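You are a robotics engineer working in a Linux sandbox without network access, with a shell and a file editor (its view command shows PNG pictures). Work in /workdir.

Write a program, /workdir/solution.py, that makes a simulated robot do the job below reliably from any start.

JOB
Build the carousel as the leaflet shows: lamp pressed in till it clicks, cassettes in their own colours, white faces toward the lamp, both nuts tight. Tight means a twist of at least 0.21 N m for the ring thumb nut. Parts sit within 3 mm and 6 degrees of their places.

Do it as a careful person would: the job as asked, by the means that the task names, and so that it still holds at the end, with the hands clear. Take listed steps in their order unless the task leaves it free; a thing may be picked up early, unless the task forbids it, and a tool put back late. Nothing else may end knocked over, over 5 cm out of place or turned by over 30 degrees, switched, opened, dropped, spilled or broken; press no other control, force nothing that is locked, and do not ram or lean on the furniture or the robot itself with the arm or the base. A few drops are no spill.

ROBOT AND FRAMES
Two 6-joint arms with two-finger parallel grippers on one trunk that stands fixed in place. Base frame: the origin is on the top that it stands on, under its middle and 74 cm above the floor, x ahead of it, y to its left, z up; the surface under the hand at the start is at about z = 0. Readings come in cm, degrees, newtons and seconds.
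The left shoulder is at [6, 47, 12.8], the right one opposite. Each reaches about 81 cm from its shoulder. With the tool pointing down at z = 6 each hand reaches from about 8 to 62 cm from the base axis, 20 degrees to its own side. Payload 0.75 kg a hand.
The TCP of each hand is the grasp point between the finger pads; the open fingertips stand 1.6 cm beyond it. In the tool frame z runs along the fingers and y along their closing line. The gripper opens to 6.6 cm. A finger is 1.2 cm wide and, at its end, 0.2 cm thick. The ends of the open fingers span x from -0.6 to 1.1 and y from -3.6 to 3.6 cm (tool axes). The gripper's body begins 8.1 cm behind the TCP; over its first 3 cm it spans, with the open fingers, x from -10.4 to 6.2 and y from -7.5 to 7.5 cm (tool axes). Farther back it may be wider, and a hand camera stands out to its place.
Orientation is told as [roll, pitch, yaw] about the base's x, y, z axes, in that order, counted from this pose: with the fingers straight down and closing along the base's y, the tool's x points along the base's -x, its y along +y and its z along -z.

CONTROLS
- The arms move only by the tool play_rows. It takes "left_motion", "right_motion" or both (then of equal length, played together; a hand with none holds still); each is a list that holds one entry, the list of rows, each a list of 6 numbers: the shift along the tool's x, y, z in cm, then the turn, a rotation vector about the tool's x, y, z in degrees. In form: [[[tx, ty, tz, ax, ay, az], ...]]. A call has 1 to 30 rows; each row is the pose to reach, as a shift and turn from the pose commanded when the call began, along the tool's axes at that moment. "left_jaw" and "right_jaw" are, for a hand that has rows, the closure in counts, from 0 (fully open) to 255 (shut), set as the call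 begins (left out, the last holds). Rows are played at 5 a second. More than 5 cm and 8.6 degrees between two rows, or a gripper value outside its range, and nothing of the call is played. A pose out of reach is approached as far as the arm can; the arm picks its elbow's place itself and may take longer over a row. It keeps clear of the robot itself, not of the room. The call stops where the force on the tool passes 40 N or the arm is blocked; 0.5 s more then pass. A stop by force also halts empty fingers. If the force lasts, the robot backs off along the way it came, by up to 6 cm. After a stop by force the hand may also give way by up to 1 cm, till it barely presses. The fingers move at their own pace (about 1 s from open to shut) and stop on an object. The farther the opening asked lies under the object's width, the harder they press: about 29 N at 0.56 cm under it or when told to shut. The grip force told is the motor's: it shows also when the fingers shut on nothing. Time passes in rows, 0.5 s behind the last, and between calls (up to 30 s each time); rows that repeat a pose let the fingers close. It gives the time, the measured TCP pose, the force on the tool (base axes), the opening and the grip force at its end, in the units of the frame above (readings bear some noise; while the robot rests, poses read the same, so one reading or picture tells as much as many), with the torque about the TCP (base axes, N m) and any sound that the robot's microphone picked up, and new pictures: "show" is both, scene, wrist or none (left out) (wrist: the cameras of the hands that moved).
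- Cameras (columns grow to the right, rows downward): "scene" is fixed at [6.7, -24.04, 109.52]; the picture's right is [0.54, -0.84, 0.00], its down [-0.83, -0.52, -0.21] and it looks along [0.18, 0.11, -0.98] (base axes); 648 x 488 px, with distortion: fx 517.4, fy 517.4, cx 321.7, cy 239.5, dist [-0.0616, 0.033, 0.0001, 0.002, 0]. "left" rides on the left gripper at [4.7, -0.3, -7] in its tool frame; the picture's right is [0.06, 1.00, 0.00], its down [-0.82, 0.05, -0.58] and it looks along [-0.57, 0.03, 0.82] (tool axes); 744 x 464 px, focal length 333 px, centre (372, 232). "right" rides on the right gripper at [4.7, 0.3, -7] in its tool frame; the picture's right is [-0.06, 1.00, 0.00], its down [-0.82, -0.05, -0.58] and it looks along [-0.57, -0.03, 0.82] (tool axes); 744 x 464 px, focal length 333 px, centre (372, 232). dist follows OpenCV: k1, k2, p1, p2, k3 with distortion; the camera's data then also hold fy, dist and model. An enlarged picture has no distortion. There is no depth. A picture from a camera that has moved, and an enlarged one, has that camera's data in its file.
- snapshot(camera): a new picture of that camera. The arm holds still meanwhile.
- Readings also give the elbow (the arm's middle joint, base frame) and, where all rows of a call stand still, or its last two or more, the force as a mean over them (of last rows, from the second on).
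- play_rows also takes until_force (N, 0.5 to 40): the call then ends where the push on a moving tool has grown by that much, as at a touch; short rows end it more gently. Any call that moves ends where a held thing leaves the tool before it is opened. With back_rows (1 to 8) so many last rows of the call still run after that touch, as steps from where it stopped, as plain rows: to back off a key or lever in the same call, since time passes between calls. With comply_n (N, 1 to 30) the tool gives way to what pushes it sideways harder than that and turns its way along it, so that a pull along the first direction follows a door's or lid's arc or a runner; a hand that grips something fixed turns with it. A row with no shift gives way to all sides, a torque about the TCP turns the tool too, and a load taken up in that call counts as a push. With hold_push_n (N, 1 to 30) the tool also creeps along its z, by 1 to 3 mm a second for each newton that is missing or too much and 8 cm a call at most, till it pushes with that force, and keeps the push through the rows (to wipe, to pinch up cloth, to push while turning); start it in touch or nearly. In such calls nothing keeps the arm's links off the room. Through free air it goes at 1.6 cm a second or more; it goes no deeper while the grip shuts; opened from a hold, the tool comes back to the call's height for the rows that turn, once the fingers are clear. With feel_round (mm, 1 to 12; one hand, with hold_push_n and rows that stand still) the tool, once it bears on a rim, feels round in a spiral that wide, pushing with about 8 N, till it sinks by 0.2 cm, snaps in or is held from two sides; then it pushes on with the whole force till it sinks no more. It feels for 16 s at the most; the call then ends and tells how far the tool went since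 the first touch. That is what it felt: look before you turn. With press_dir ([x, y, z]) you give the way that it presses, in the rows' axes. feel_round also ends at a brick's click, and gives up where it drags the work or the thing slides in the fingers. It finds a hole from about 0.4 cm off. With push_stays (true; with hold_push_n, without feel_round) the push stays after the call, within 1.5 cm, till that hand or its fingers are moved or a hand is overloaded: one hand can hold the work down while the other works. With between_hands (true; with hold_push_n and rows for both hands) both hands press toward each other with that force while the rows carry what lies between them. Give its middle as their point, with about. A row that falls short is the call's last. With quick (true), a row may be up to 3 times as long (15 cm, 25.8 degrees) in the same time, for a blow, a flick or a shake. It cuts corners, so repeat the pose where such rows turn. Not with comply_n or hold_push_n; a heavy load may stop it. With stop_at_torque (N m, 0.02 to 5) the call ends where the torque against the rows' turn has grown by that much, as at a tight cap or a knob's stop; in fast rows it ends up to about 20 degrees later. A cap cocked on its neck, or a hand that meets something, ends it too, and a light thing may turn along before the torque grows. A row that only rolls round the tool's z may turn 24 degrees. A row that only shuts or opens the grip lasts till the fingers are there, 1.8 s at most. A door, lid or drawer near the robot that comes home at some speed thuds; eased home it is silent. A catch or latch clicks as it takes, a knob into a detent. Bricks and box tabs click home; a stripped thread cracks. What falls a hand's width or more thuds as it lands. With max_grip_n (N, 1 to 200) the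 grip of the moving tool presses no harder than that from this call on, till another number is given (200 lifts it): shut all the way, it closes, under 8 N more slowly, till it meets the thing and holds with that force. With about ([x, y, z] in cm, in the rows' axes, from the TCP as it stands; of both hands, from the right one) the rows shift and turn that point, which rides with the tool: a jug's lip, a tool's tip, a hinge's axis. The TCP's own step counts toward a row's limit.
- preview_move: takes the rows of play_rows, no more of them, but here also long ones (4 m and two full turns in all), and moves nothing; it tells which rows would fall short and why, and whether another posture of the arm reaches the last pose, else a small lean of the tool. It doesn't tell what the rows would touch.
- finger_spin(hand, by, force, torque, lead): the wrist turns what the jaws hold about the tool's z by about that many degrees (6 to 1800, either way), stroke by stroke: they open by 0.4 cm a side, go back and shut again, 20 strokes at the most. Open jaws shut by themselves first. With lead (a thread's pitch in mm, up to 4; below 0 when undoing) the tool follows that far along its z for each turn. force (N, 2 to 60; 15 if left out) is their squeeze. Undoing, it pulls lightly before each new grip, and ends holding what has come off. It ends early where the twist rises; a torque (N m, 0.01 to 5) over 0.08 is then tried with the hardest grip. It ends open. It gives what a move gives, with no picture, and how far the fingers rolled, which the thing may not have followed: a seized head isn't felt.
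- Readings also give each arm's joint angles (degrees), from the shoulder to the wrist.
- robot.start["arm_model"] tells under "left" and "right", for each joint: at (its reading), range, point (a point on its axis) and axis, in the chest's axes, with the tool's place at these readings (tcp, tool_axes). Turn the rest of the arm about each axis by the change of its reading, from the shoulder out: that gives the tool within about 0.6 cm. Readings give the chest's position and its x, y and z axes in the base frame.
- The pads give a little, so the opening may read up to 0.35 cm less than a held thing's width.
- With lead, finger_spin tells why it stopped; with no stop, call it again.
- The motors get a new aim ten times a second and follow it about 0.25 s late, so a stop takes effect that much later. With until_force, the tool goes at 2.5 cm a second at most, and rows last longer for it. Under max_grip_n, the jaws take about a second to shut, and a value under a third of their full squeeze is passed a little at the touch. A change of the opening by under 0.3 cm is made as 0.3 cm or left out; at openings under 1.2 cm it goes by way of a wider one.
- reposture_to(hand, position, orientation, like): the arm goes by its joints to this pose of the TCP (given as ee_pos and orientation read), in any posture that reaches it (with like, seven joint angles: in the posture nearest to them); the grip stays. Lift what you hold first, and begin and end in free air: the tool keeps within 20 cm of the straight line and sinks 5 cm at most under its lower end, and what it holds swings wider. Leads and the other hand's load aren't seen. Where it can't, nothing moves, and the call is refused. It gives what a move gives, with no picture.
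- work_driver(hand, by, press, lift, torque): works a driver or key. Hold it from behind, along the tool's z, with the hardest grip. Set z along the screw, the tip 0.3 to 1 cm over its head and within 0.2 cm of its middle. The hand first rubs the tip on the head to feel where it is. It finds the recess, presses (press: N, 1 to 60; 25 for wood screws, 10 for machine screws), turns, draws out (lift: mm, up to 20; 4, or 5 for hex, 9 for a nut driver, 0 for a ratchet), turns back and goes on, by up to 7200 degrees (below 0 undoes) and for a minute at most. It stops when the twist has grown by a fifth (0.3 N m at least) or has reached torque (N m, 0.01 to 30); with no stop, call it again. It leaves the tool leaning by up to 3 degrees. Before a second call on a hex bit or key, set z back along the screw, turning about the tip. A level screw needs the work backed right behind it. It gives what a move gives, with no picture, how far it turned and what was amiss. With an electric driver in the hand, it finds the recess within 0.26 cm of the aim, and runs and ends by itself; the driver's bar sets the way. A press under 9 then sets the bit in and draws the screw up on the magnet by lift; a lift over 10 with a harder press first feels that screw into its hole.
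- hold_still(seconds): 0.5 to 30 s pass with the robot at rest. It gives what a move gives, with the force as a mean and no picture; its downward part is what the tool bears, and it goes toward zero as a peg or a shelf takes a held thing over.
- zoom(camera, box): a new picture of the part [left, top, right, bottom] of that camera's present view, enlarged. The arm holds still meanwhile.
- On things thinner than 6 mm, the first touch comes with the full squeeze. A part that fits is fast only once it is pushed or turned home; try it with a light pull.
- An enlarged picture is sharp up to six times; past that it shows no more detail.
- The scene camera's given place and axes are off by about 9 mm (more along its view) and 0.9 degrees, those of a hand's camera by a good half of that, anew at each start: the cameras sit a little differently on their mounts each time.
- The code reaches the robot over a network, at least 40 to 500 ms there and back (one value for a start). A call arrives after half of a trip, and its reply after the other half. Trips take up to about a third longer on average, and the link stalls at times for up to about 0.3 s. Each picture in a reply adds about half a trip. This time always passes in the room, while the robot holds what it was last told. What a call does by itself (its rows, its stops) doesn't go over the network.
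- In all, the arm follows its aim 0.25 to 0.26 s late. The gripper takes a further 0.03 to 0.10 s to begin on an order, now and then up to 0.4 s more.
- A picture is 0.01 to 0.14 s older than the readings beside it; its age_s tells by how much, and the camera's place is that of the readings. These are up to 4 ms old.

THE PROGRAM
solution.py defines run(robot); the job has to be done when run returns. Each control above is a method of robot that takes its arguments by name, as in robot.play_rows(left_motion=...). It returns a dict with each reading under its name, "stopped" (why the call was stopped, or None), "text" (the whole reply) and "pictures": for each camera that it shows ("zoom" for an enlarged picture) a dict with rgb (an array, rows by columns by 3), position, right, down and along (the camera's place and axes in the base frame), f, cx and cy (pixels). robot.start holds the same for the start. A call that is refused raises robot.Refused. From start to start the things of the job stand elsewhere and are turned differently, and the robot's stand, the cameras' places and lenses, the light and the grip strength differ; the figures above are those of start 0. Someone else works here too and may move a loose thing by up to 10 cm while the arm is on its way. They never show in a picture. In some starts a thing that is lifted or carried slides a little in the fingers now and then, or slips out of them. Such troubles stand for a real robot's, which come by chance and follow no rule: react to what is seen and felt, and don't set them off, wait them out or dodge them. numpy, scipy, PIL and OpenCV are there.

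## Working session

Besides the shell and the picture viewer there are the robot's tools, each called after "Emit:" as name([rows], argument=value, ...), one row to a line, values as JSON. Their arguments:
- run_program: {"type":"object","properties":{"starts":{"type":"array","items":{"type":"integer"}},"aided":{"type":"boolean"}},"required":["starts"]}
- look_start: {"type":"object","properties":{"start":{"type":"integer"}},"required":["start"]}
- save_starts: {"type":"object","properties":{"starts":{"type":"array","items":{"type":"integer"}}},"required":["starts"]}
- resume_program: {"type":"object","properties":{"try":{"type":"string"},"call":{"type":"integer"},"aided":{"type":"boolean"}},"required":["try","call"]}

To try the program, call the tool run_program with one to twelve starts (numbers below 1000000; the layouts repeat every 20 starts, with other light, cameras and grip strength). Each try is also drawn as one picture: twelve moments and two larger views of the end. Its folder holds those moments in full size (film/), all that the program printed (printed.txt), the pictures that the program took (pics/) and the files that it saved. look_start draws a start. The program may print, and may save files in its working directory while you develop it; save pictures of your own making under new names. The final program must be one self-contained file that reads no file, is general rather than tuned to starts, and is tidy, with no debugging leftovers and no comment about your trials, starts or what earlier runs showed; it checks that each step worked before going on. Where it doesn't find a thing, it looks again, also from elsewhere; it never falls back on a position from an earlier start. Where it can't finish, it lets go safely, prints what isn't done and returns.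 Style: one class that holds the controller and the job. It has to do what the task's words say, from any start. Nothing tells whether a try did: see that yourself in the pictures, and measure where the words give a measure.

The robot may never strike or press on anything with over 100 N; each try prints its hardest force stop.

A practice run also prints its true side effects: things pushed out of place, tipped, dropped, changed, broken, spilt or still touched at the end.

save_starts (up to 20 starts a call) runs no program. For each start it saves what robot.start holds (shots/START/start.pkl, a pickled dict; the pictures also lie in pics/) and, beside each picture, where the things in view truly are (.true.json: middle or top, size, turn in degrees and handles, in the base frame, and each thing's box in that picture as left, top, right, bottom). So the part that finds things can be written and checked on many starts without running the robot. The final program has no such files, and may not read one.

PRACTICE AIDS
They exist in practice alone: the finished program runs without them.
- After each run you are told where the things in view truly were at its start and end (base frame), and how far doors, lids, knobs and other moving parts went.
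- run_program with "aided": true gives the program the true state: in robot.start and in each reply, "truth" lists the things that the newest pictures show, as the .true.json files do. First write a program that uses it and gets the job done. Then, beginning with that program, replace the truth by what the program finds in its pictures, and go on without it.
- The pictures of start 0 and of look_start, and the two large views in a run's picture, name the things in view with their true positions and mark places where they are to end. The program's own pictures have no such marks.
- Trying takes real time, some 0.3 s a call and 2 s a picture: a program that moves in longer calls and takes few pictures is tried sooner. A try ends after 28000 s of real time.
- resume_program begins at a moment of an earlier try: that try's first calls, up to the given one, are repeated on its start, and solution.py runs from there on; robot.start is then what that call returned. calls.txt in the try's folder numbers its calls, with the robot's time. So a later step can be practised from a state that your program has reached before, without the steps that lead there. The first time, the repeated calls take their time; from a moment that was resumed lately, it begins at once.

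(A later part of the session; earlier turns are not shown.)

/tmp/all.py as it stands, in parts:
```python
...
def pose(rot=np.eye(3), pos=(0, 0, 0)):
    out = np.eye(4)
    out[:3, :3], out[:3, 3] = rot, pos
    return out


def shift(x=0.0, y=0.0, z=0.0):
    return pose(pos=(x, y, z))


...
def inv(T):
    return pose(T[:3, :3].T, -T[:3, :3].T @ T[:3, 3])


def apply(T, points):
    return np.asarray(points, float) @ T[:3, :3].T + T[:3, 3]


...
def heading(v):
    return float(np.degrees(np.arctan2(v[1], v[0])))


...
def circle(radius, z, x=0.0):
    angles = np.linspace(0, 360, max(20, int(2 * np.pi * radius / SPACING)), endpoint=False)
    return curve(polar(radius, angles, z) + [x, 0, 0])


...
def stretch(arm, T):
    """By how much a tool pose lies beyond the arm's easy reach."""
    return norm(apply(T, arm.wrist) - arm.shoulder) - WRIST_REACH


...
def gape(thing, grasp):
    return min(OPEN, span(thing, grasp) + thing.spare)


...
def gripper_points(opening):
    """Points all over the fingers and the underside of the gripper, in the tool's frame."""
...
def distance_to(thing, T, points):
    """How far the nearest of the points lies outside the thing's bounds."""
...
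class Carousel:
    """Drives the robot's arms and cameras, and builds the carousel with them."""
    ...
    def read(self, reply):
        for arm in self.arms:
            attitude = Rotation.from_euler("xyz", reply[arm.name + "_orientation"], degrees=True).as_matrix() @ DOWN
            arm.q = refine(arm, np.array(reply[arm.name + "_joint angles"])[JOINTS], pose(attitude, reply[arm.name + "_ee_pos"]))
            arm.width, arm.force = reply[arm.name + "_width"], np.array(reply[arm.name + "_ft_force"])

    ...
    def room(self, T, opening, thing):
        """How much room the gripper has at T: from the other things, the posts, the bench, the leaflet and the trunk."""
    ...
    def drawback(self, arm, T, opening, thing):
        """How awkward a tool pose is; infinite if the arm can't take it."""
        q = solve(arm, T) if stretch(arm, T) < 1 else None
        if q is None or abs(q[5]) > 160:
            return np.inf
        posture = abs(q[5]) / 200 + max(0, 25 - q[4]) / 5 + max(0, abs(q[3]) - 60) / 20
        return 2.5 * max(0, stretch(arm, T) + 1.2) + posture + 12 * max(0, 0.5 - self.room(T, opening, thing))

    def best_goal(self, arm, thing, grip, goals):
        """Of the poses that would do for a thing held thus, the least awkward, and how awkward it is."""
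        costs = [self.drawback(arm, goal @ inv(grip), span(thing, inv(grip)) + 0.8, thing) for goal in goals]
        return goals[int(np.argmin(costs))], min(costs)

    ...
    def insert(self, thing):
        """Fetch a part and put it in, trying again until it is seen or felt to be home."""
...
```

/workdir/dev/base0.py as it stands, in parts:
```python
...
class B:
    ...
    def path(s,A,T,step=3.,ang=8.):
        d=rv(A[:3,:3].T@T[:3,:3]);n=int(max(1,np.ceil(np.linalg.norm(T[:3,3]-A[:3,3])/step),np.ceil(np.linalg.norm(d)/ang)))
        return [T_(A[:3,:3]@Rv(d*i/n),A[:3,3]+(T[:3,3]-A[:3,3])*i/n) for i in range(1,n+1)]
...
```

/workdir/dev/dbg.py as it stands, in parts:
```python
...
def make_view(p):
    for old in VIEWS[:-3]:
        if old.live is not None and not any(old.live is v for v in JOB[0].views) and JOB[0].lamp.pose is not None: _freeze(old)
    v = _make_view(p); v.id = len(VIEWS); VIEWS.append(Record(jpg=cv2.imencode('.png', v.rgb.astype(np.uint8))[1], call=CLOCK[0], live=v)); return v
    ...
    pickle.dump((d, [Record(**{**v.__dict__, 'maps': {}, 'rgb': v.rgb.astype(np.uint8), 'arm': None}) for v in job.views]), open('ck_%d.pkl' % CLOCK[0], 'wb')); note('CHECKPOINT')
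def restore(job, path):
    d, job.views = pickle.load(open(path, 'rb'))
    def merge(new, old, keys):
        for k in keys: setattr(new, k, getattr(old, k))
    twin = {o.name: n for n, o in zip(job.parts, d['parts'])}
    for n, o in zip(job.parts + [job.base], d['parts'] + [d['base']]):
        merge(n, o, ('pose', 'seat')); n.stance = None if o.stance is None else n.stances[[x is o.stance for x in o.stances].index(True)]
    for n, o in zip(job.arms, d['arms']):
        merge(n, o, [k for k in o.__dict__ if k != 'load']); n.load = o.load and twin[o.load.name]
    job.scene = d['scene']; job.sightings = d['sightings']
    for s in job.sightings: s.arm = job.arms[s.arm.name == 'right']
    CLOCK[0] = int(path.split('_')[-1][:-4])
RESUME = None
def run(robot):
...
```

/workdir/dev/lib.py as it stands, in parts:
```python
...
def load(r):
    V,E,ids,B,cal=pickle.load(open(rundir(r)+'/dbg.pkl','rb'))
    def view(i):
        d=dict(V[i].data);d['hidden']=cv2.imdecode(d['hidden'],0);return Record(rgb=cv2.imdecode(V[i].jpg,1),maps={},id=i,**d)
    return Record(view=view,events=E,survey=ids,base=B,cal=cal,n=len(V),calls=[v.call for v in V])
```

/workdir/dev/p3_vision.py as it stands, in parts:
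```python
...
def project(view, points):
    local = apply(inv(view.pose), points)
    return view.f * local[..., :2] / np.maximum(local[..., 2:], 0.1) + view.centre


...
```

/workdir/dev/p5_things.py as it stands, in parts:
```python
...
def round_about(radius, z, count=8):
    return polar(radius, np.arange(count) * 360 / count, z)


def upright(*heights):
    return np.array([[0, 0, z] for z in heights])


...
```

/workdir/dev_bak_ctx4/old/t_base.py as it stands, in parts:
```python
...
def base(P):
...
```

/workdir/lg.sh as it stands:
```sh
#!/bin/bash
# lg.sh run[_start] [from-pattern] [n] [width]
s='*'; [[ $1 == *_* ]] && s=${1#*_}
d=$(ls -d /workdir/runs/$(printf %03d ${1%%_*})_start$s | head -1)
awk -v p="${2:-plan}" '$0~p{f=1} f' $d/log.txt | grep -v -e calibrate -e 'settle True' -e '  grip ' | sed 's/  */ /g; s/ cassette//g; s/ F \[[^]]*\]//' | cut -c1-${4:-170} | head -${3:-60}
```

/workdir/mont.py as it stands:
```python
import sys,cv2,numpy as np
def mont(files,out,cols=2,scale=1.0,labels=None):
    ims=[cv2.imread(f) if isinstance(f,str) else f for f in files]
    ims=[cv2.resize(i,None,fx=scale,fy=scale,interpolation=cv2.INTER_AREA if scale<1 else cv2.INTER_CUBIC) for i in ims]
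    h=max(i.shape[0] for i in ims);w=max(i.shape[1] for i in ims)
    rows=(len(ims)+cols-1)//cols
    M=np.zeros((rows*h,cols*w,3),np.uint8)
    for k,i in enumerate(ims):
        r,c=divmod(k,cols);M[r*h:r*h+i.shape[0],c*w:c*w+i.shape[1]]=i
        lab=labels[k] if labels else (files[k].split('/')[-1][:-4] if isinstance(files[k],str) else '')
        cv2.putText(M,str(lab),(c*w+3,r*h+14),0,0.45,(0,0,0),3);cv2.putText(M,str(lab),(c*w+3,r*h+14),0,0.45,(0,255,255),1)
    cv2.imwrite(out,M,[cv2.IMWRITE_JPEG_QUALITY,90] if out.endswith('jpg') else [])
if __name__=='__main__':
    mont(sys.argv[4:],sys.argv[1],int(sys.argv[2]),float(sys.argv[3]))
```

Emit:
run_program(starts=[13,14,15,16,17])

```text
start 13: the program ran to its end; ended at 1222 s after 779 calls; force stops 0; side effects: none; picture: runs/028_start13/film.png
truly, at the start (base frame, cm): carousel base middle [30.2, -26.1, 7.2], turned -95.0 degrees; red strip cassette middle [34.9, 6.7, 5.5], turned -146.0 degrees; orange strip cassette middle [44.8, -56.0, 5.5], turned -90.0 degrees; yellow strip cassette middle [25.4, -8.8, 5.5], turned 16.0 degrees; green strip cassette middle [26.3, -43.6, 5.5], turned -138.0 degrees; teal strip cassette middle [44.8, -62.0, 5.5], turned -90.0 degrees; blue strip cassette middle [38.8, 11.2, 5.5], turned -4.0 degrees; purple strip cassette middle [44.8, -50.0, 5.5], turned -90.0 degrees; brown strip cassette middle [24.3, 11.4, 5.5], turned 173.0 degrees; filter sleeve middle [37.7, -2.2, 6.1], turned -159.0 degrees; carousel top ring middle [29.3, -61.0, 2.2], turned 89.0 degrees; arc lamp middle [43.5, -5.0, 5.7], turned -90.0 degrees; ring thumb nut middle [45.8, 11.3, 1.4], turned -82.0 degrees; ring thumb nut middle [23.6, -1.5, 1.4], turned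 -25.0 degrees; lamp tray middle [35.0, 1.0, 1.1], turned -90.0 degrees; light carousel leaflet middle [62.1, -25.1, 13.3], turned -91.0 degrees
truly, at the end (base frame, cm): carousel base middle [30.2, -26.1, 7.2], turned -95.0 degrees; red strip cassette middle [26.4, -19.6, 7.0], turned 31.0 degrees; orange strip cassette middle [23.2, -23.2, 7.0], turned 67.0 degrees; yellow strip cassette middle [22.8, -27.8, 7.0], turned 103.0 degrees; green strip cassette middle [25.2, -31.8, 7.0], turned 139.0 degrees; teal strip cassette middle [34.1, -32.7, 7.0], turned -149.0 degrees; blue strip cassette middle [37.2, -29.2, 7.0], turned -113.0 degrees; purple strip cassette middle [37.7, -24.4, 7.0], turned -77.0 degrees; brown strip cassette middle [35.3, -20.5, 7.0], turned -41.0 degrees; filter sleeve middle [30.3, -26.1, 7.6], turned -179.0 degrees; carousel top ring middle [30.3, -26.1, 13.4], turned 85.0 degrees; arc lamp middle [30.2, -26.1, 7.2], turned -95.0 degrees; ring thumb nut middle [30.9, -18.6, 13.8], turned -47.0 degrees; ring thumb nut middle [29.5, -33.7, 13.8], turned -48.0 degrees; ring tray middle [35.0, -53.0, 1.1], turned -90.0 degrees; teal test t-shirt middle [50.0, 30.6, 2.8], its own corners (two of the hem, then the upper outer ends) [[56.3, 28.8, 0.2], [53.4, 37.5, 0.2], [50.4, 40.2, 0.1], [54.4, 22.4, 0.1]], the middle of its top edge [40.0, 32.7, 0.2], 20% lying open
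The carousel is built.

start 14: the program ran to its end; ended at 1338 s after 763 calls; force stops 0; side effects: none; picture: runs/028_start14/film.png
truly, at the start (base frame, cm): carousel base middle [39.1, -15.6, 7.2], turned -97.0 degrees; red strip cassette middle [39.0, 1.3, 5.5], turned 109.0 degrees; orange strip cassette middle [44.8, -46.0, 5.5], turned -90.0 degrees; yellow strip cassette middle [28.6, 21.7, 5.5], turned -136.0 degrees; green strip cassette middle [44.8, -34.0, 5.5], turned -90.0 degrees; teal strip cassette middle [44.8, -52.0, 5.5], turned -90.0 degrees; blue strip cassette middle [38.6, 22.0, 5.5], turned 168.0 degrees; purple strip cassette middle [47.7, -39.4, 5.5], turned -62.0 degrees; brown strip cassette middle [37.4, 14.6, 5.5], turned -104.0 degrees; filter sleeve middle [26.1, 6.5, 6.1], turned 70.0 degrees; carousel top ring middle [29.0, -40.7, 2.2], turned 21.0 degrees; arc lamp middle [44.4, 5.4, 5.7], turned -87.0 degrees; ring thumb nut middle [46.5, 21.9, 1.4], turned 83.0 degrees; ring thumb nut middle [37.4, 7.9, 1.4], turned 81.0 degrees; lamp tray middle [35.6, 11.0, 1.1], turned -87.0 degrees; teal test t-shirt middle [50.0, 40.6, 2.8], its own corners (two of the hem, then the upper outer ends) [[56.3, 38.8, 0.2], [53.4, 47.5, 0.2], [50.4, 50.2, 0.1], [54.4, 32.4, 0.1]], the middle of its top edge [40.0, 42.7, 0.2], 20% lying open
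truly, at the end (base frame, cm): carousel base middle [39.1, -15.6, 7.2], turned -97.0 degrees; red strip cassette middle [35.3, -9.0, 7.0], turned 29.0 degrees; orange strip cassette middle [32.1, -12.4, 7.0], turned 65.0 degrees; yellow strip cassette middle [31.6, -17.1, 7.0], turned 102.0 degrees; green strip cassette middle [34.0, -21.2, 7.0], turned 138.0 degrees; teal strip cassette middle [42.7, -22.3, 7.0], turned -151.0 degrees; blue strip cassette middle [46.0, -18.7, 7.0], turned -115.0 degrees; purple strip cassette middle [46.5, -14.1, 7.0], turned -79.0 degrees; brown strip cassette middle [44.3, -10.0, 7.0], turned -43.0 degrees; filter sleeve middle [39.0, -15.6, 7.6], turned 123.0 degrees; carousel top ring middle [39.0, -15.6, 13.4], turned 83.0 degrees; arc lamp middle [39.1, -15.6, 7.2], turned -109.0 degrees; ring thumb nut middle [40.0, -8.0, 13.8], turned 80.0 degrees; ring thumb nut middle [38.2, -23.1, 13.8], turned 153.0 degrees; ring tray middle [35.0, -43.0, 1.1], turned -90.0 degrees; teal test t-shirt middle [50.0, 40.6, 2.8], its own corners (two of the hem, then the upper outer ends) [[56.3, 38.8, 0.2], [53.4, 47.5, 0.2], [50.4, 50.2, 0.1], [54.4, 32.4, 0.1]], the middle of its top edge [40.0, 42.7, 0.2], 20% lying open
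The carousel is built.

start 15: the program ran to its end; ended at 1190 s after 814 calls; force stops 0; side effects: none; picture: runs/028_start15/film.png
truly, at the start (base frame, cm): carousel base middle [30.1, -21.1, 7.2], turned -91.0 degrees; red strip cassette middle [23.5, -5.0, 5.5], turned -141.0 degrees; orange strip cassette middle [47.9, -57.4, 5.5], turned 103.0 degrees; yellow strip cassette middle [38.1, -4.2, 5.5], turned -63.0 degrees; green strip cassette middle [47.8, -43.0, 5.5], turned 72.0 degrees; teal strip cassette middle [44.8, -57.0, 5.5], turned -90.0 degrees; blue strip cassette middle [30.0, -5.6, 5.5], turned -2.0 degrees; purple strip cassette middle [48.1, -48.9, 5.5], turned 100.0 degrees; brown strip cassette middle [21.8, 5.9, 5.5], turned -98.0 degrees; filter sleeve middle [40.8, 16.3, 6.1], turned 108.0 degrees; carousel top ring middle [30.4, -45.8, 2.4], turned 168.0 degrees; arc lamp middle [43.5, 0.0, 5.7], turned -90.0 degrees; ring thumb nut middle [36.7, 2.0, 1.4], turned 77.0 degrees; ring thumb nut middle [28.9, 10.8, 1.4], turned 19.0 degrees; lamp tray middle [35.0, 6.0, 1.1], turned -90.0 degrees; light carousel leaflet middle [62.1, -15.2, 13.3], turned -87.0 degrees
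truly, at the end (base frame, cm): carousel base middle [30.1, -21.1, 7.2], turned -91.0 degrees; red strip cassette middle [25.7, -14.9, 7.0], turned 35.0 degrees; orange strip cassette middle [22.9, -18.7, 7.0], turned 71.0 degrees; yellow strip cassette middle [22.8, -23.3, 7.0], turned 106.0 degrees; green strip cassette middle [25.5, -27.2, 7.0], turned 143.0 degrees; teal strip cassette middle [34.4, -27.4, 7.0], turned -145.0 degrees; blue strip cassette middle [37.3, -23.6, 7.0], turned -109.0 degrees; purple strip cassette middle [37.4, -18.9, 7.0], turned -73.0 degrees; brown strip cassette middle [34.7, -15.1, 7.0], turned -37.0 degrees; filter sleeve middle [30.1, -21.2, 7.6], turned 30.0 degrees; carousel top ring middle [30.1, -21.1, 13.4], turned 89.0 degrees; arc lamp middle [30.1, -21.1, 7.2], turned -84.0 degrees; ring thumb nut middle [30.0, -28.7, 13.8], turned -20.0 degrees; ring thumb nut middle [30.2, -13.6, 13.8], turned -18.0 degrees; ring tray middle [35.0, -48.0, 1.1], turned -90.0 degrees; teal test t-shirt middle [50.0, 35.6, 2.8], its own corners (two of the hem, then the upper outer ends) [[56.3, 33.8, 0.2], [53.4, 42.5, 0.2], [50.4, 45.2, 0.1], [54.4, 27.4, 0.1]], the middle of its top edge [40.0, 37.7, 0.2], 20% lying open
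The carousel is built.

start 16: the program ran to its end; ended at 950 s after 637 calls; force stops 0; side effects: none; picture: runs/028_start16/film.png
truly, at the start (base frame, cm): carousel base middle [26.5, -20.3, 7.2], turned 96.0 degrees; red strip cassette middle [28.9, -4.7, 5.5], turned 119.0 degrees; orange strip cassette middle [44.8, -51.0, 5.5], turned -90.0 degrees; yellow strip cassette middle [23.6, -4.2, 5.5], turned -32.0 degrees; green strip cassette middle [44.8, -39.0, 5.5], turned -90.0 degrees; teal strip cassette middle [48.2, -58.6, 5.5], turned -96.0 degrees; blue strip cassette middle [37.2, -1.4, 5.5], turned -154.0 degrees; purple strip cassette middle [44.8, -45.0, 5.5], turned -90.0 degrees; brown strip cassette middle [37.7, 8.9, 5.5], turned 89.0 degrees; filter sleeve middle [45.6, 15.2, 6.1], turned 149.0 degrees; carousel top ring middle [28.7, -56.4, 2.5], turned 32.0 degrees; arc lamp middle [43.5, 0.0, 5.7], turned -90.0 degrees; ring thumb nut middle [28.5, 14.1, 1.4], turned 86.0 degrees; ring thumb nut middle [22.8, 4.5, 1.4], turned -52.0 degrees; lamp tray middle [35.0, 6.0, 1.1], turned -90.0 degrees; light carousel leaflet middle [63.0, -19.3, 13.3], turned -89.0 degrees
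truly, at the end (base frame, cm): carousel base middle [26.5, -20.5, 7.2], turned 95.0 degrees; red strip cassette middle [31.5, -26.2, 7.0], turned -139.0 degrees; orange strip cassette middle [33.8, -22.2, 7.0], turned -103.0 degrees; yellow strip cassette middle [33.5, -17.5, 7.0], turned -68.0 degrees; green strip cassette middle [30.4, -14.0, 7.0], turned -31.0 degrees; teal strip cassette middle [21.5, -14.8, 7.0], turned 41.0 degrees; blue strip cassette middle [19.0, -18.7, 7.0], turned 77.0 degrees; purple strip cassette middle [19.5, -23.5, 7.0], turned 113.0 degrees; brown strip cassette middle [22.6, -27.0, 7.0], turned 149.0 degrees; filter sleeve middle [26.4, -20.5, 7.6], turned 169.0 degrees; carousel top ring middle [26.5, -20.5, 13.4], turned 95.0 degrees; arc lamp middle [26.5, -20.5, 7.2], turned -86.0 degrees; ring thumb nut middle [27.1, -28.0, 13.8], turned 150.0 degrees; ring thumb nut middle [25.9, -12.9, 13.8], turned -11.0 degrees; ring tray middle [34.9, -48.0, 1.1], turned -90.0 degrees; teal test t-shirt middle [50.0, 35.6, 2.8], its own corners (two of the hem, then the upper outer ends) [[56.3, 33.8, 0.2], [53.4, 42.5, 0.2], [50.4, 45.2, 0.1], [54.4, 27.4, 0.1]], the middle of its top edge [40.0, 37.7, 0.2], 20% lying open
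The carousel is built.

start 17: the program ran to its end; ended at 1651 s after 1013 calls; force stops 0; side effects: none; picture: runs/028_start17/film.png
truly, at the start (base frame, cm): carousel base middle [22.2, -17.8, 7.2], turned 93.0 degrees; red strip cassette middle [32.5, 2.0, 5.5], turned -90.0 degrees; orange strip cassette middle [46.5, -47.5, 5.5], turned 95.0 degrees; yellow strip cassette middle [37.7, 0.4, 5.5], turned 138.0 degrees; green strip cassette middle [44.8, -34.0, 5.5], turned -90.0 degrees; teal strip cassette middle [44.8, -52.0, 5.5], turned -90.0 degrees; blue strip cassette middle [28.8, 0.4, 5.5], turned -26.0 degrees; purple strip cassette middle [44.8, -40.0, 5.5], turned -90.0 degrees; brown strip cassette middle [38.2, 10.6, 5.5], turned -166.0 degrees; filter sleeve middle [39.2, 18.8, 6.1], turned -32.0 degrees; carousel top ring middle [30.5, -43.0, 2.5], turned -90.0 degrees; arc lamp middle [43.5, 5.0, 5.7], turned -90.0 degrees; ring thumb nut middle [18.0, 23.6, 0.9], turned 65.0 degrees; ring thumb nut middle [22.3, 16.3, 1.4], turned -25.0 degrees; lamp tray middle [35.0, 11.0, 1.1], turned -90.0 degrees; light carousel leaflet middle [62.5, -15.1, 13.3], turned -93.0 degrees
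truly, at the end (base frame, cm): carousel base middle [22.2, -17.8, 7.2], turned 93.0 degrees; red strip cassette middle [26.9, -23.7, 7.0], turned -141.0 degrees; orange strip cassette middle [29.6, -19.7, 7.0], turned -105.0 degrees; yellow strip cassette middle [29.3, -15.2, 7.0], turned -69.0 degrees; green strip cassette middle [26.3, -11.4, 7.0], turned -33.0 degrees; teal strip cassette middle [17.4, -11.9, 7.0], turned 39.0 degrees; blue strip cassette middle [14.8, -15.8, 7.0], turned 75.0 degrees; purple strip cassette middle [15.1, -20.5, 7.0], turned 111.0 degrees; brown strip cassette middle [18.1, -24.2, 7.0], turned 147.0 degrees; filter sleeve middle [11.4, -0.2, 5.6], turned -5.0 degrees; carousel top ring middle [30.5, -43.0, 2.5], turned -90.0 degrees; arc lamp middle [22.2, -17.8, 7.2], turned -86.0 degrees; ring thumb nut middle [18.0, 23.6, 0.9], turned 65.0 degrees; ring thumb nut middle [22.3, 16.3, 1.4], turned -25.0 degrees; ring tray middle [35.0, -43.0, 1.1], turned -90.0 degrees; teal test t-shirt middle [50.0, 40.6, 2.8], its own corners (two of the hem, then the upper outer ends) [[56.3, 38.8, 0.2], [53.4, 47.5, 0.2], [50.4, 50.2, 0.1], [54.4, 32.4, 0.1]], the middle of its top edge [40.0, 42.7, 0.2], 20% lying open
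Stopped, because the filter sleeve could not be picked up. Not done: filter sleeve, top ring, first nut, second nut.
```

```bash
cd /workdir; python3 an.py 28 30
```

```text
== 028_start13  779 1221.7 real 612.52 MB 332 4
   584 fit see_load v101 first nut 0.49 [0.3 0.3 -0.3 7.9 -9.1 -0.3]
   584 fit see_load v101 first nut 0.49 [-0.3 -0.2 -0.2 -7.0 9.0 -0.2]
   584 fit see_load v101 first nut 0.37 [0.6 0.5 -0.4 14.0 -16.3 -0.5]
   584 fit see_load v101 first nut 0.44 [-0.6 -0.5 -0.4 -11.4 14.1 0.5]
== 028_start14  763 1338.1 real 645.52 MB 335 0
== 028_start15  814 1189.5 real 637.06 MB 315 9
   198 fit see_load v42 teal 0.75 [0.1 0.0 -0.5 -0.3 0.3 -0.1]
   438 < play_rows stopped in row 1 (right hand): the held thing left the tool; the commanded pose is now the measured one
   457 search filter sleeve None
   583 fit see_load v104 first nut 0.63 [0.2 0.1 -0.4 4.1 -3.6 0.1]
   705 < play_rows stopped in row 5 (right hand): the held thing left the tool; the commanded pose is now the measured one
   707 load False 0.00
   707 bring_over second nut False
   724 search second nut None
   740 fit see_load v132 second nut 0.62 [0.1 0.2 -0.3 5.6 1.6 0.5]
== 028_start16  637 950.2 real 526.98 MB 326 0
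== 028_start17 1013 1651.0 real 718.66 MB 327 0
```

```bash
cd /workdir; ./lg.sh 28_17 "insert red" 50 150; echo; ./lg.sh 28_15 "insert red" 30 150
```

```text
 652 1055.4 insert red None
 652 1055.4 CHECKPOINT
 652 1055.4 plan filter sleeve left False 4.09 grasp [ 0. 0. 11.] tilt 0.00
 654 1059.1 fit inspect v107 filter sleeve 0.73 [-0.31 -0.22 0.37 -0.01 0.91 0. ]
 654 1059.1 inspect left filter sleeve True
 654 1059.1 plan filter sleeve left False 4.09 grasp [ 0. 0. 11.] tilt 0.00
 657 1062.5 fit take v108 filter sleeve 0.76 [ 0.06 -0.06 -0.02 -0.15 -0.08 0. ]
 662 1070.3 descend left 0.00
 665 1075.1 take left filter sleeve True
 665 1075.1 free_spot [12.2 -0.2 0. ]
 671 1086.8 fit see_load v109 filter sleeve 0.75 [ 0.03 -0.09 0.05 -0.45 -0.25 0. ]
 671 1086.8 load True [-0.08 -0.12 10.79] [ -89.7 -155.87 -1.09] 4.54
 675 1092.9 < play_rows stopped in row 1 (left hand): FORCE; 
 677 1095.9 set_down left None
 677 1095.9 plan filter sleeve right False 7.30 grasp [ 0. 0. 11.] tilt 24.00
 682 1108.0 fit inspect v110 filter sleeve 0.82 [ 0.08 0.18 -0.81 0.72 -0.65 0. ]
 682 1108.0 inspect right filter sleeve True
 682 1108.0 plan filter sleeve right False 8.01 grasp [ 0. 0. 11.] tilt 24.00
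 685 1111.7 fit take v111 filter sleeve 0.83 [-0.05 -0.21 0.01 -0.64 0.61 -0. ]
 690 1119.0 descend right 0.00
 693 1123.8 take right filter sleeve True
 693 1123.8 free_spot [12.2 -0.2 0. ]
 697 1129.1 fit see_load v112 filter sleeve 0.72 [ 0.07 -0.11 0.09 -0.4 -0.16 0.01]
 697 1129.1 load True [4.71 0.08 9.9 ] [ 40.69 -150.43 -8.24] 4.51
 701 1135.8 < play_rows stopped in row 6 (right hand): FORCE; 
 703 1138.8 set_down right None
 703 1138.8 plan filter sleeve left False 8.05 grasp [ 0. 0. 11.] tilt 30.00
 709 1153.8 fit inspect v113 filter sleeve 0.82 [-0.33 -0.4 -0.25 -0.54 0.39 -0. ]
 709 1153.8 inspect left filter sleeve True
 709 1153.8 plan filter sleeve left False 8.31 grasp [ 0. 0. 11.] tilt 30.00
 712 1159.4 fit take v114 filter sleeve 0.74 [ 0.16 0.27 0.2 0.37 -0.37 -0. ]
 717 1167.4 descend left 0.00
 720 1172.1 take left filter sleeve True
 720 1172.1 free_spot [12.2 -0.2 0. ]
 724 1179.7 fit see_load v115 filter sleeve 0.65 [ 0.01 0.22 0.09 0.86 0.06 -0.02]
 724 1179.7 load True [ 5.68 -0.11 9.32] [ 109.58 -110.48 -30.83] 4.51
 728 1186.6 < play_rows stopped in row 7 (left hand): FORCE; 
 730 1189.6 set_down left None
 730 1189.6 plan filter sleeve right False 7.71 grasp [ 0. 0. 11.] tilt 24.00
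 736 1204.8 fit inspect v116 filter sleeve 0.77 [-0.25 0.16 -0.26 0.06 0.68 -0. ]
 736 1204.8 inspect right filter sleeve True
 736 1204.8 plan filter sleeve right False 8.09 grasp [ 0. 0. 11.] tilt 30.00
 739 1208.4 fit take v117 filter sleeve 0.80 [ 0.21 -0.05 0.12 0.07 -0.58 -0. ]
 743 1214.2 settle False [ 0.04 0.13 0.26 0.02 -0.09 -0.01]
 744 1216.4 descend right 0.00
 747 1221.3 take right filter sleeve True
 747 1221.3 free_spot [12.2 -0.2 0. ]
 751 1226.7 fit see_load v118 filter sleeve 0.70 [ 0.14 -0.25 0.08 -1.04 -0.57 0.04]
 751 1226.7 load True [5.87 0.01 9.3 ] [ -38.89 -144.32 10.95] 4.51
 755 1233.8 < play_rows stopped in row 7 (right hand): FORCE; 

 322 461.5 insert red None
 322 461.5 CHECKPOINT
 322 461.5 plan filter sleeve left False 4.05 grasp [ 0. 0. 11.] tilt 0.00
 324 465.2 fit inspect v65 filter sleeve 0.71 [-0.21 -0.76 0.38 0.73 -0.31 -0. ]
 324 465.2 inspect left filter sleeve True
 324 465.2 plan filter sleeve left False 4.04 grasp [ 0. 0. 11.] tilt 0.00
 327 467.7 fit take v66 filter sleeve 0.69 [-0.02 -0.07 -0.1 -0.31 0.02 -0. ]
 332 473.5 descend left 0.00
 335 477.7 take left filter sleeve True
 335 477.7 free_spot [12.2 -0.2 0. ]
 343 495.3 fit see_load v67 filter sleeve 0.73 [ 0.01 -0.08 0.05 -0.53 -0.04 -0. ]
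 343 495.3 load True [-0.14 -0.08 10.73] [ 69.22 165.83 1.06] 4.51
 347 500.9 < play_rows stopped in row 7 (left hand): FORCE; 
 349 503.3 set_down left None
 349 503.3 plan filter sleeve right False 7.70 grasp [ 0. 0. 11.] tilt 24.00
 354 514.7 fit inspect v68 filter sleeve 0.74 [ 0.04 0.28 0.08 0.67 -0.6 0. ]
 354 514.7 inspect right filter sleeve True
 354 514.7 plan filter sleeve right False 8.06 grasp [ 0. 0. 11.] tilt 30.00
 357 517.5 fit take v69 filter sleeve 0.79 [-0.02 -0.05 0.11 -0.11 0.07 0. ]
 362 523.4 descend right 0.00
 365 527.6 take right filter sleeve True
 365 527.6 free_spot [12.2 -0.2 0. ]
 369 532.1 fit see_load v70 filter sleeve 0.69 [ 0.04 -0.17 0.11 -1.1 -0.26 -0.05]
 369 532.1 load True [5.68 0.03 9.19] [138.91 -79.21 -38.56] 4.40
 373 537.7 < play_rows stopped in row 5 (right hand): FORCE; 
 375 540.1 set_down right None
 375 540.1 plan filter sleeve right False 7.41 grasp [ 0. 0. 11.] tilt 24.00
 378 542.8 fit inspect v71 filter sleeve 0.77 [ 0.22 0.32 -0.24 0.59 -0.7 -0. ]
 378 542.8 inspect right filter sleeve True
 378 542.8 plan filter sleeve right False 7.76 grasp [ 0. 0. 11.] tilt 24.00
```

View /workdir/runs/028_start15/film.png

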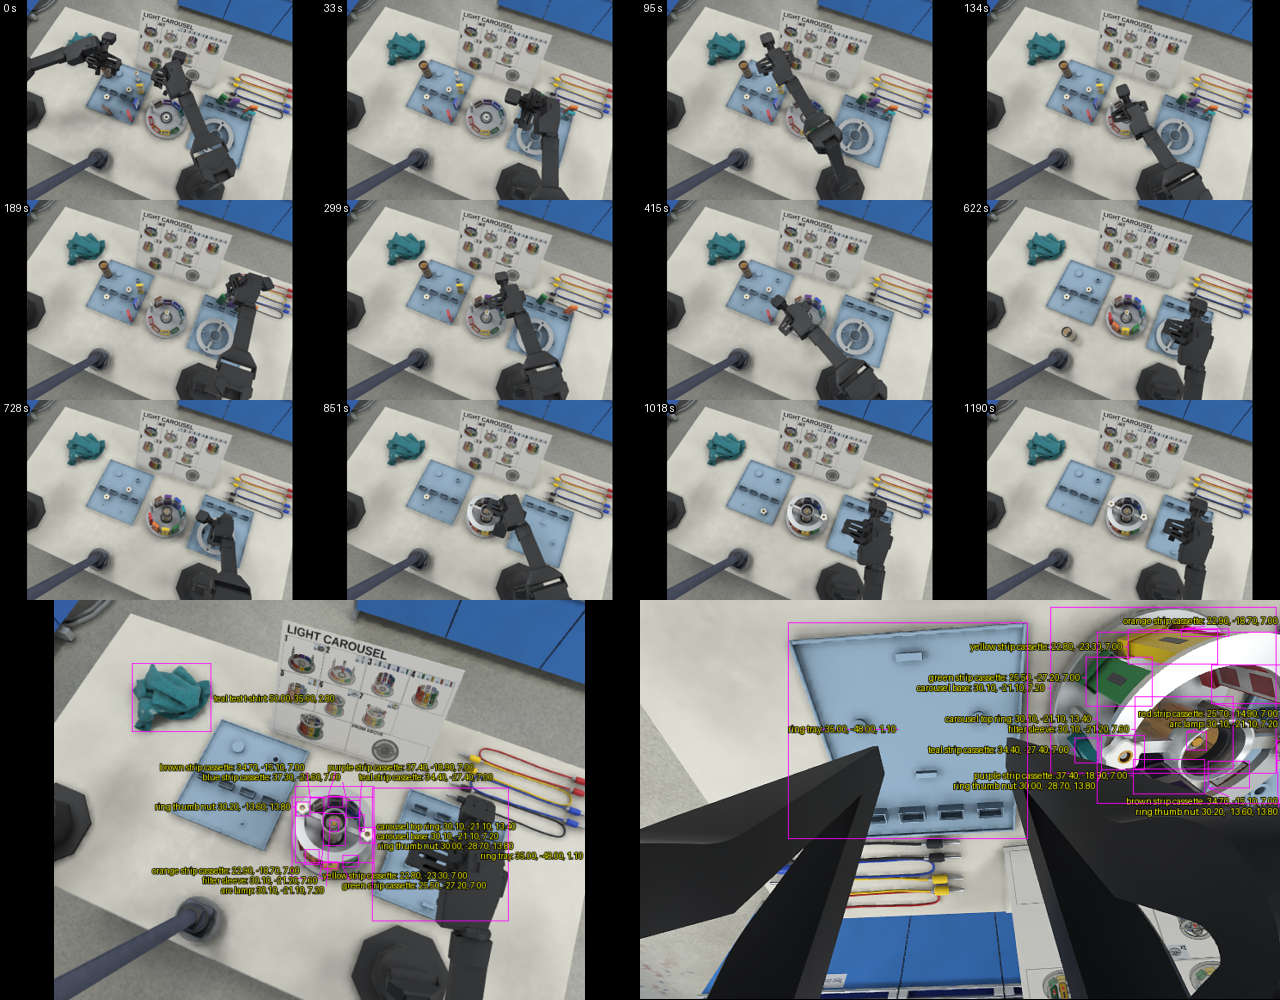

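```bash
cd /workdir; cat dev/lib.py | head -40; cat dev/p4_arm.py; ls runs/028_start17 | head -30
```

```text
import os,pickle,sys,json,glob,time
_d=os.path.dirname(os.path.abspath(__file__))
sys.path.insert(0,os.path.dirname(_d))
open('/tmp/all.py','w').write(''.join(open(_f).read() for _f in sorted(glob.glob(_d+'/p[0-9]*.py'))));exec(compile(open('/tmp/all.py').read(),'/tmp/all.py','exec'))
from mont import mont
np.set_printoptions(precision=2,suppress=True,linewidth=170)
def draw(view,items,scale=1,others=(),img=None,mask=False):
    im=cv2.resize(view.rgb.astype(np.uint8)[:,:,::-1],None,fx=scale,fy=scale,interpolation=cv2.INTER_CUBIC) if img is None else img
    if mask: im[cv2.resize(view.hidden,im.shape[1::-1])>0,2]=120
    for shape,T in items:
        e=visible_edges(view,shape,T,others,3000)
        if not len(e.points): continue
        m,s,_=match(scan(e,4),T,0.9)
        for p,mm,ss in zip(e.pixels,m,s):
            q=(p+0.5)*scale-0.5
            cv2.circle(im,(int(q[0]*8),int(q[1]*8)),6,(0,255,0) if ss>0.5 and abs(mm)<1.2 else (255,0,255),-1,cv2.LINE_AA,3)
    return im
def truth(s):
    th=[]
    for f in sorted(glob.glob(f'{_d}/../shots/{s%20}/pics/*.true.json')):
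        for t in json.load(open(f))['things']:
            if all(x['name']!=t['name'] or x['centre']!=t['centre'] for x in th): th.append(t)
    return th
def at(t): return shift(t['centre'][0],t['centre'][1],t['foot_top_z'][0])@turn(z=t['yaw'])
THINGS={t.name:t for t in [make_lamp(),make_sleeve(),make_ring(),make_nut('first nut',1),make_nut('second nut',-1),make_thing('base',base_model(),[])]+[make_cassette(c) for c in SLOT_ANGLES]}
def rundir(r):
    a=str(r).split('_');return sorted(glob.glob('/workdir/runs/%03d_start%s'%(int(a[0]),a[1] if len(a)>1 else '*')))[0]
def load(r):
    V,E,ids,B,cal=pickle.load(open(rundir(r)+'/dbg.pkl','rb'))
    def view(i):
        d=dict(V[i].data);d['hidden']=cv2.imdecode(d['hidden'],0);return Record(rgb=cv2.imdecode(V[i].jpg,1),maps={},id=i,**d)
    return Record(view=view,events=E,survey=ids,base=B,cal=cal,n=len(V),calls=[v.call for v in V])


# ---------------------------------------------------------------- the arms' kinematics

JOINTS = [0, 1, 3, 4, 5, 6]
WRIST_REACH = 58.5
FINGERTIP = np.array([0, 0, 1.6])
STIFFNESS = np.array([200, 225, 450, 100, 140, 26])  # N m per radian


def make_arm(name, start):
    """`q` are the joints as read, `aim` as commanded; `offsets` and `mount` turn readings into true poses."""
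    chain, chest = start["arm_model"][name], pose(np.transpose(start["chest axes"]), start["chest position"])
    points = apply(chest, np.array(chain["point"])[JOINTS])
    home = chest @ pose(Rotation.from_matrix(np.transpose(chain["tool_axes"])).as_matrix(), chain["tcp"])
    return Record(name=name, side=np.sign(points[1, 1]), shoulder=points[1], points=points, home=home,
                  axes=unit(np.array(chain["axis"], float)[JOINTS]) @ chest[:3, :3].T,
                  zero=np.array(chain["at"], float)[JOINTS], limits=np.array(chain["range"], float)[JOINTS],
                  wrist=apply(inv(home), points[4]), offsets=np.zeros(6), mount=None, told_mount=None, tint=np.ones(3),
                  q=None, aim=None, width=None, force=None, load=None, grip=None)


def forward(arm, q):
    """The tool's pose, how each joint nudges it (per degree), and the joints' places."""
    T, axes, points = np.eye(4), [], []
    for axis, point, angle in zip(arm.axes, arm.points, q - arm.zero):
        axes.append(T[:3, :3] @ axis)
        points.append(apply(T, point))
        R = rot(axis * angle)
        T = T @ pose(R, point - R @ point)
    T, axes, points = T @ arm.home, np.array(axes), np.array(points)
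    return T, np.c_[np.radians(np.cross(axes, T[:3, 3] - points)), axes].T, points


def tool_pose(arm, q=None):
    """Where the tool truly is at these readings."""
    return forward(arm, (arm.q if q is None else q) + arm.offsets)[0]


def solve(arm, T, seed=None):
    """The joint readings that truly put the tool at T, with the elbow up and the wrist bent down; None if there are none."""
    wrist = apply(T, arm.wrist) - arm.shoulder
    if norm(wrist) > WRIST_REACH + 1.7:
        return None
    if seed is None:
        waist = arm.zero[0] + wrap(heading(wrist) - heading(arm.points[4] - arm.shoulder)) * arm.axes[0, 2]
        seed = np.array([waist, 0, 90, 0, 90, 0])
        now, slope, _ = forward(arm, seed)
        seed[5] = rotvec(inv(now) @ T)[2] * np.sign(slope[3:, 5] @ now[:3, 2])
    q = seed + arm.offsets
    for _ in range(40):
        now, slope, _ = forward(arm, q)
        miss = gap(T, now)
        if norm(miss) < 0.003:
            q -= arm.offsets
            q[5] = wrap(q[5])
            return q if (q > arm.limits[:, 0] + 3).all() and (q < arm.limits[:, 1] - 3).all() else None
        step = np.linalg.solve(slope.T @ slope + 1e-4 * np.eye(6), slope.T @ miss)
        q += step * min(1, 25 / np.abs(step).max())
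    return None


def stretch(arm, T):
    """By how much a tool pose lies beyond the arm's easy reach."""
    return norm(apply(T, arm.wrist) - arm.shoulder) - WRIST_REACH


def within_reach(arm, T, pivot, beyond=0.0):
    """T, leant toward the shoulder about a pivot (in the tool's frame) as little as the arm needs."""
    point = apply(T, pivot)
    axis = unit(np.cross(point - arm.shoulder, [0, 0, 1]))
    for angle in np.arange(0, 70, 0.5):
        leant = shift(*point) @ turn(*axis * angle) @ shift(*-point) @ T
        if stretch(arm, leant) <= beyond:
            break
    return leant


def lowest(arm):
    """The point of the hand or its load that hangs lowest, in the tool's frame."""
    return FINGERTIP if arm.load is None else arm.grip[:3, 3]


def slack(arm, q):
    """The middle and the half width of the band within which each joint's command leaves it at rest."""
    T, _, points = forward(arm, q)
    out = norm((points[4] - arm.shoulder)[:2])
    droop = 0.55 * T[:3, 2] @ unit((points[4] - arm.shoulder) * [1, 1, 0])
    return (np.array([0, -0.045 * (out - 13), -0.4, 0, -0.05 - droop, 0]),
            np.array([0.14, 0.38 + 0.014 * out, 0.45, 0.16, 0.27, 0.15]))


def strain(arm, force, point):
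    """How far the joints' commands must lie beyond the joints for a force (N) at a point in the tool's frame."""
    T, slope, _ = forward(arm, arm.q + arm.offsets)
    torques = slope.T @ np.r_[np.degrees(force), np.cross(T[:3, :3] @ point, force)] / 100
    return np.degrees(torques / STIFFNESS)


def refine(arm, q, told):
    """Joint readings, sharpened by the tool pose that is read with them."""
    now, slope, _ = forward(arm, q)
    weights = np.array([100, 100, 100, 10, 10, 10.0])
    return q + np.linalg.solve(slope.T @ (slope * weights[:, None]) + np.eye(6), slope.T @ (weights * gap(told, now)))


def hand_pose(position, facing, pitch=0.0):
    """The tool pointing down with its camera looking along the heading `facing`, then pitched that way."""
    return pose(rot((0, 0, facing)) @ rot((0, -pitch, 0)) @ DOWN, position)


def spaced(arm, aims):
    """The commands after the first, with more put between them where a row would be too long."""
    poses, out = [forward(arm, aim)[0] for aim in aims], []
    for a, b, A, B in zip(aims, aims[1:], poses, poses[1:]):
        step = gap(B, A)
        out += list(np.linspace(a, b, 2 + int(max(norm(step[:3]) / 4.6, norm(step[3:]) / 8.3)))[1:])
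    return out
calls.txt
ck_204.pkl
ck_232.pkl
ck_263.pkl
ck_295.pkl
ck_322.pkl
ck_49.pkl
ck_595.pkl
ck_623.pkl
ck_652.pkl
ck_79.pkl
dbg.pkl
film
film.png
log.txt
pics
printed.txt
solution.py
trace.pkl
```

```bash
cd /workdir; cat > dev/off.py <<'EOF'
# offline job from a checkpoint: from off import *; job=offline('28_17',652)
import os,sys,glob,pickle,time
_d=os.path.dirname(os.path.abspath(__file__))
src=''.join(open(f).read() for f in sorted(glob.glob(_d+'/p[0-9]*.py')))
dbg=open(_d+'/dbg.py').read()
exec(compile(src+"\nCLOCK=[0,0]\n"+dbg[dbg.index('def restore'):dbg.index('RESUME = None')],'/tmp/all.py','exec'))
open('/tmp/all.py','w').write(src)
np.set_printoptions(precision=2,suppress=True,linewidth=170)
def offline(r,call):
    a=str(r).split('_');d=sorted(glob.glob('/workdir/runs/%03d_start%s'%(int(a[0]),a[1] if len(a)>1 else '*')))[0]
    job=Carousel(Record(start=pickle.load(open('/workdir/shots/%d/start.pkl'%(int(d.split('start')[1])%20),'rb'))))
    restore(job,d+'/ck_%d.pkl'%call);return job
EOF
cat > /tmp/t.py <<'EOF'
import sys;sys.path.insert(0,'/workdir/dev')
from off import *
job=offline('28_17',652)
s=job.sleeve;place=shift(12.2,-0.2,0);a=job.right
goals=[job.base.pose@g for g in s.goals[::3]]
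for g,c in s.grasps:
    if g[2,2]<-.999:
        T=place@g
        print(round(heading(-g[:3,0])),'%.2f %.2f %.2f %.2f'%(stretch(a,T),job.room(T,gape(s,g),s),job.drawback(a,T,gape(s,g),s),job.best_goal(a,s,inv(g),goals)[1]))
T=goals[0]@s.grasps[0][0]
print(job.room(T,5.4,s),[(o.name,round(distance_to(o,o.pose,apply(T,gripper_points(5.4))),2)) for o in job.parts])
EOF
python3 /tmp/t.py
```

```text
0 -7.92 -1.00 18.35 0.04
15 -7.92 -1.06 19.08 0.04
30 -7.92 -0.37 10.70 0.11
45 -7.92 -0.59 13.22 0.04
60 -7.91 -2.11 31.41 0.04
75 -7.91 -2.60 37.18 0.11
90 -7.91 -1.89 28.77 0.04
105 -7.91 -2.61 37.50 0.04
120 -7.91 -1.96 29.75 0.11
135 -7.91 -1.09 19.31 0.04
150 -7.91 -3.86 52.70 0.04
165 -7.91 -5.55 73.09 0.11
180 -7.91 -5.19 68.78 0.04
-165 -7.91 -5.56 73.28 0.04
-150 -7.92 -3.53 48.97 0.11
-135 -7.92 -0.73 15.52 0.04
-120 -7.92 -2.11 inf 0.04
-105 -7.92 -2.60 inf 0.11
-90 -7.92 -1.89 inf 0.04
-75 -7.92 -2.61 38.13 0.04
-60 -7.93 -1.96 30.23 0.11
-45 -7.93 -0.36 10.91 0.04
-30 -7.93 -0.50 12.51 0.04
-15 -7.92 -1.09 19.59 0.11
2.024885411951624 [('lamp', 2.02), ('brown cassette', 4.05), ('purple cassette', 3.32), ('blue cassette', 3.38), ('teal cassette', 4.22), ('green cassette', 4.22), ('yellow cassette', 3.38), ('orange cassette', 3.32), ('red cassette', 4.05), ('filter sleeve', 29.97), ('top ring', 17.98), ('first nut', 30.46), ('second nut', 36.03)]
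```

```bash
cd /workdir; cat > /tmp/t.py <<'EOF'
import sys;sys.path.insert(0,'/workdir/dev')
from lib import *
ims=[]
for s in (0,12,17,15):
    st=pickle.load(open(f'/workdir/shots/{s}/start.pkl','rb'))
    v=make_view(st['pictures']['scene'])
    im=v.rgb[:,:,::-1].copy()
    for r,c in ((7,(0,0,255)),(4,(0,255,0))):
        for p in project(v,round_about(r,0,40)): cv2.circle(im,tuple(map(int,p)),1,c,-1)
    for p in project(v,upright(*range(0,40,2))): cv2.circle(im,tuple(map(int,p)),1,(255,0,255),-1)
    for p in project(v,np.array([[12,0,0],[15,0,0],[15,10,0],[15,-10,0]])): cv2.circle(im,tuple(map(int,p)),2,(255,0,0),-1)
    ims.append(im)
cv2.imwrite('/workdir/v/a.jpg',np.vstack([np.hstack(ims[:2]),np.hstack(ims[2:])]))
EOF
rm -f v/a.jpg; python3 /tmp/t.py
```

```text
(no output)
```

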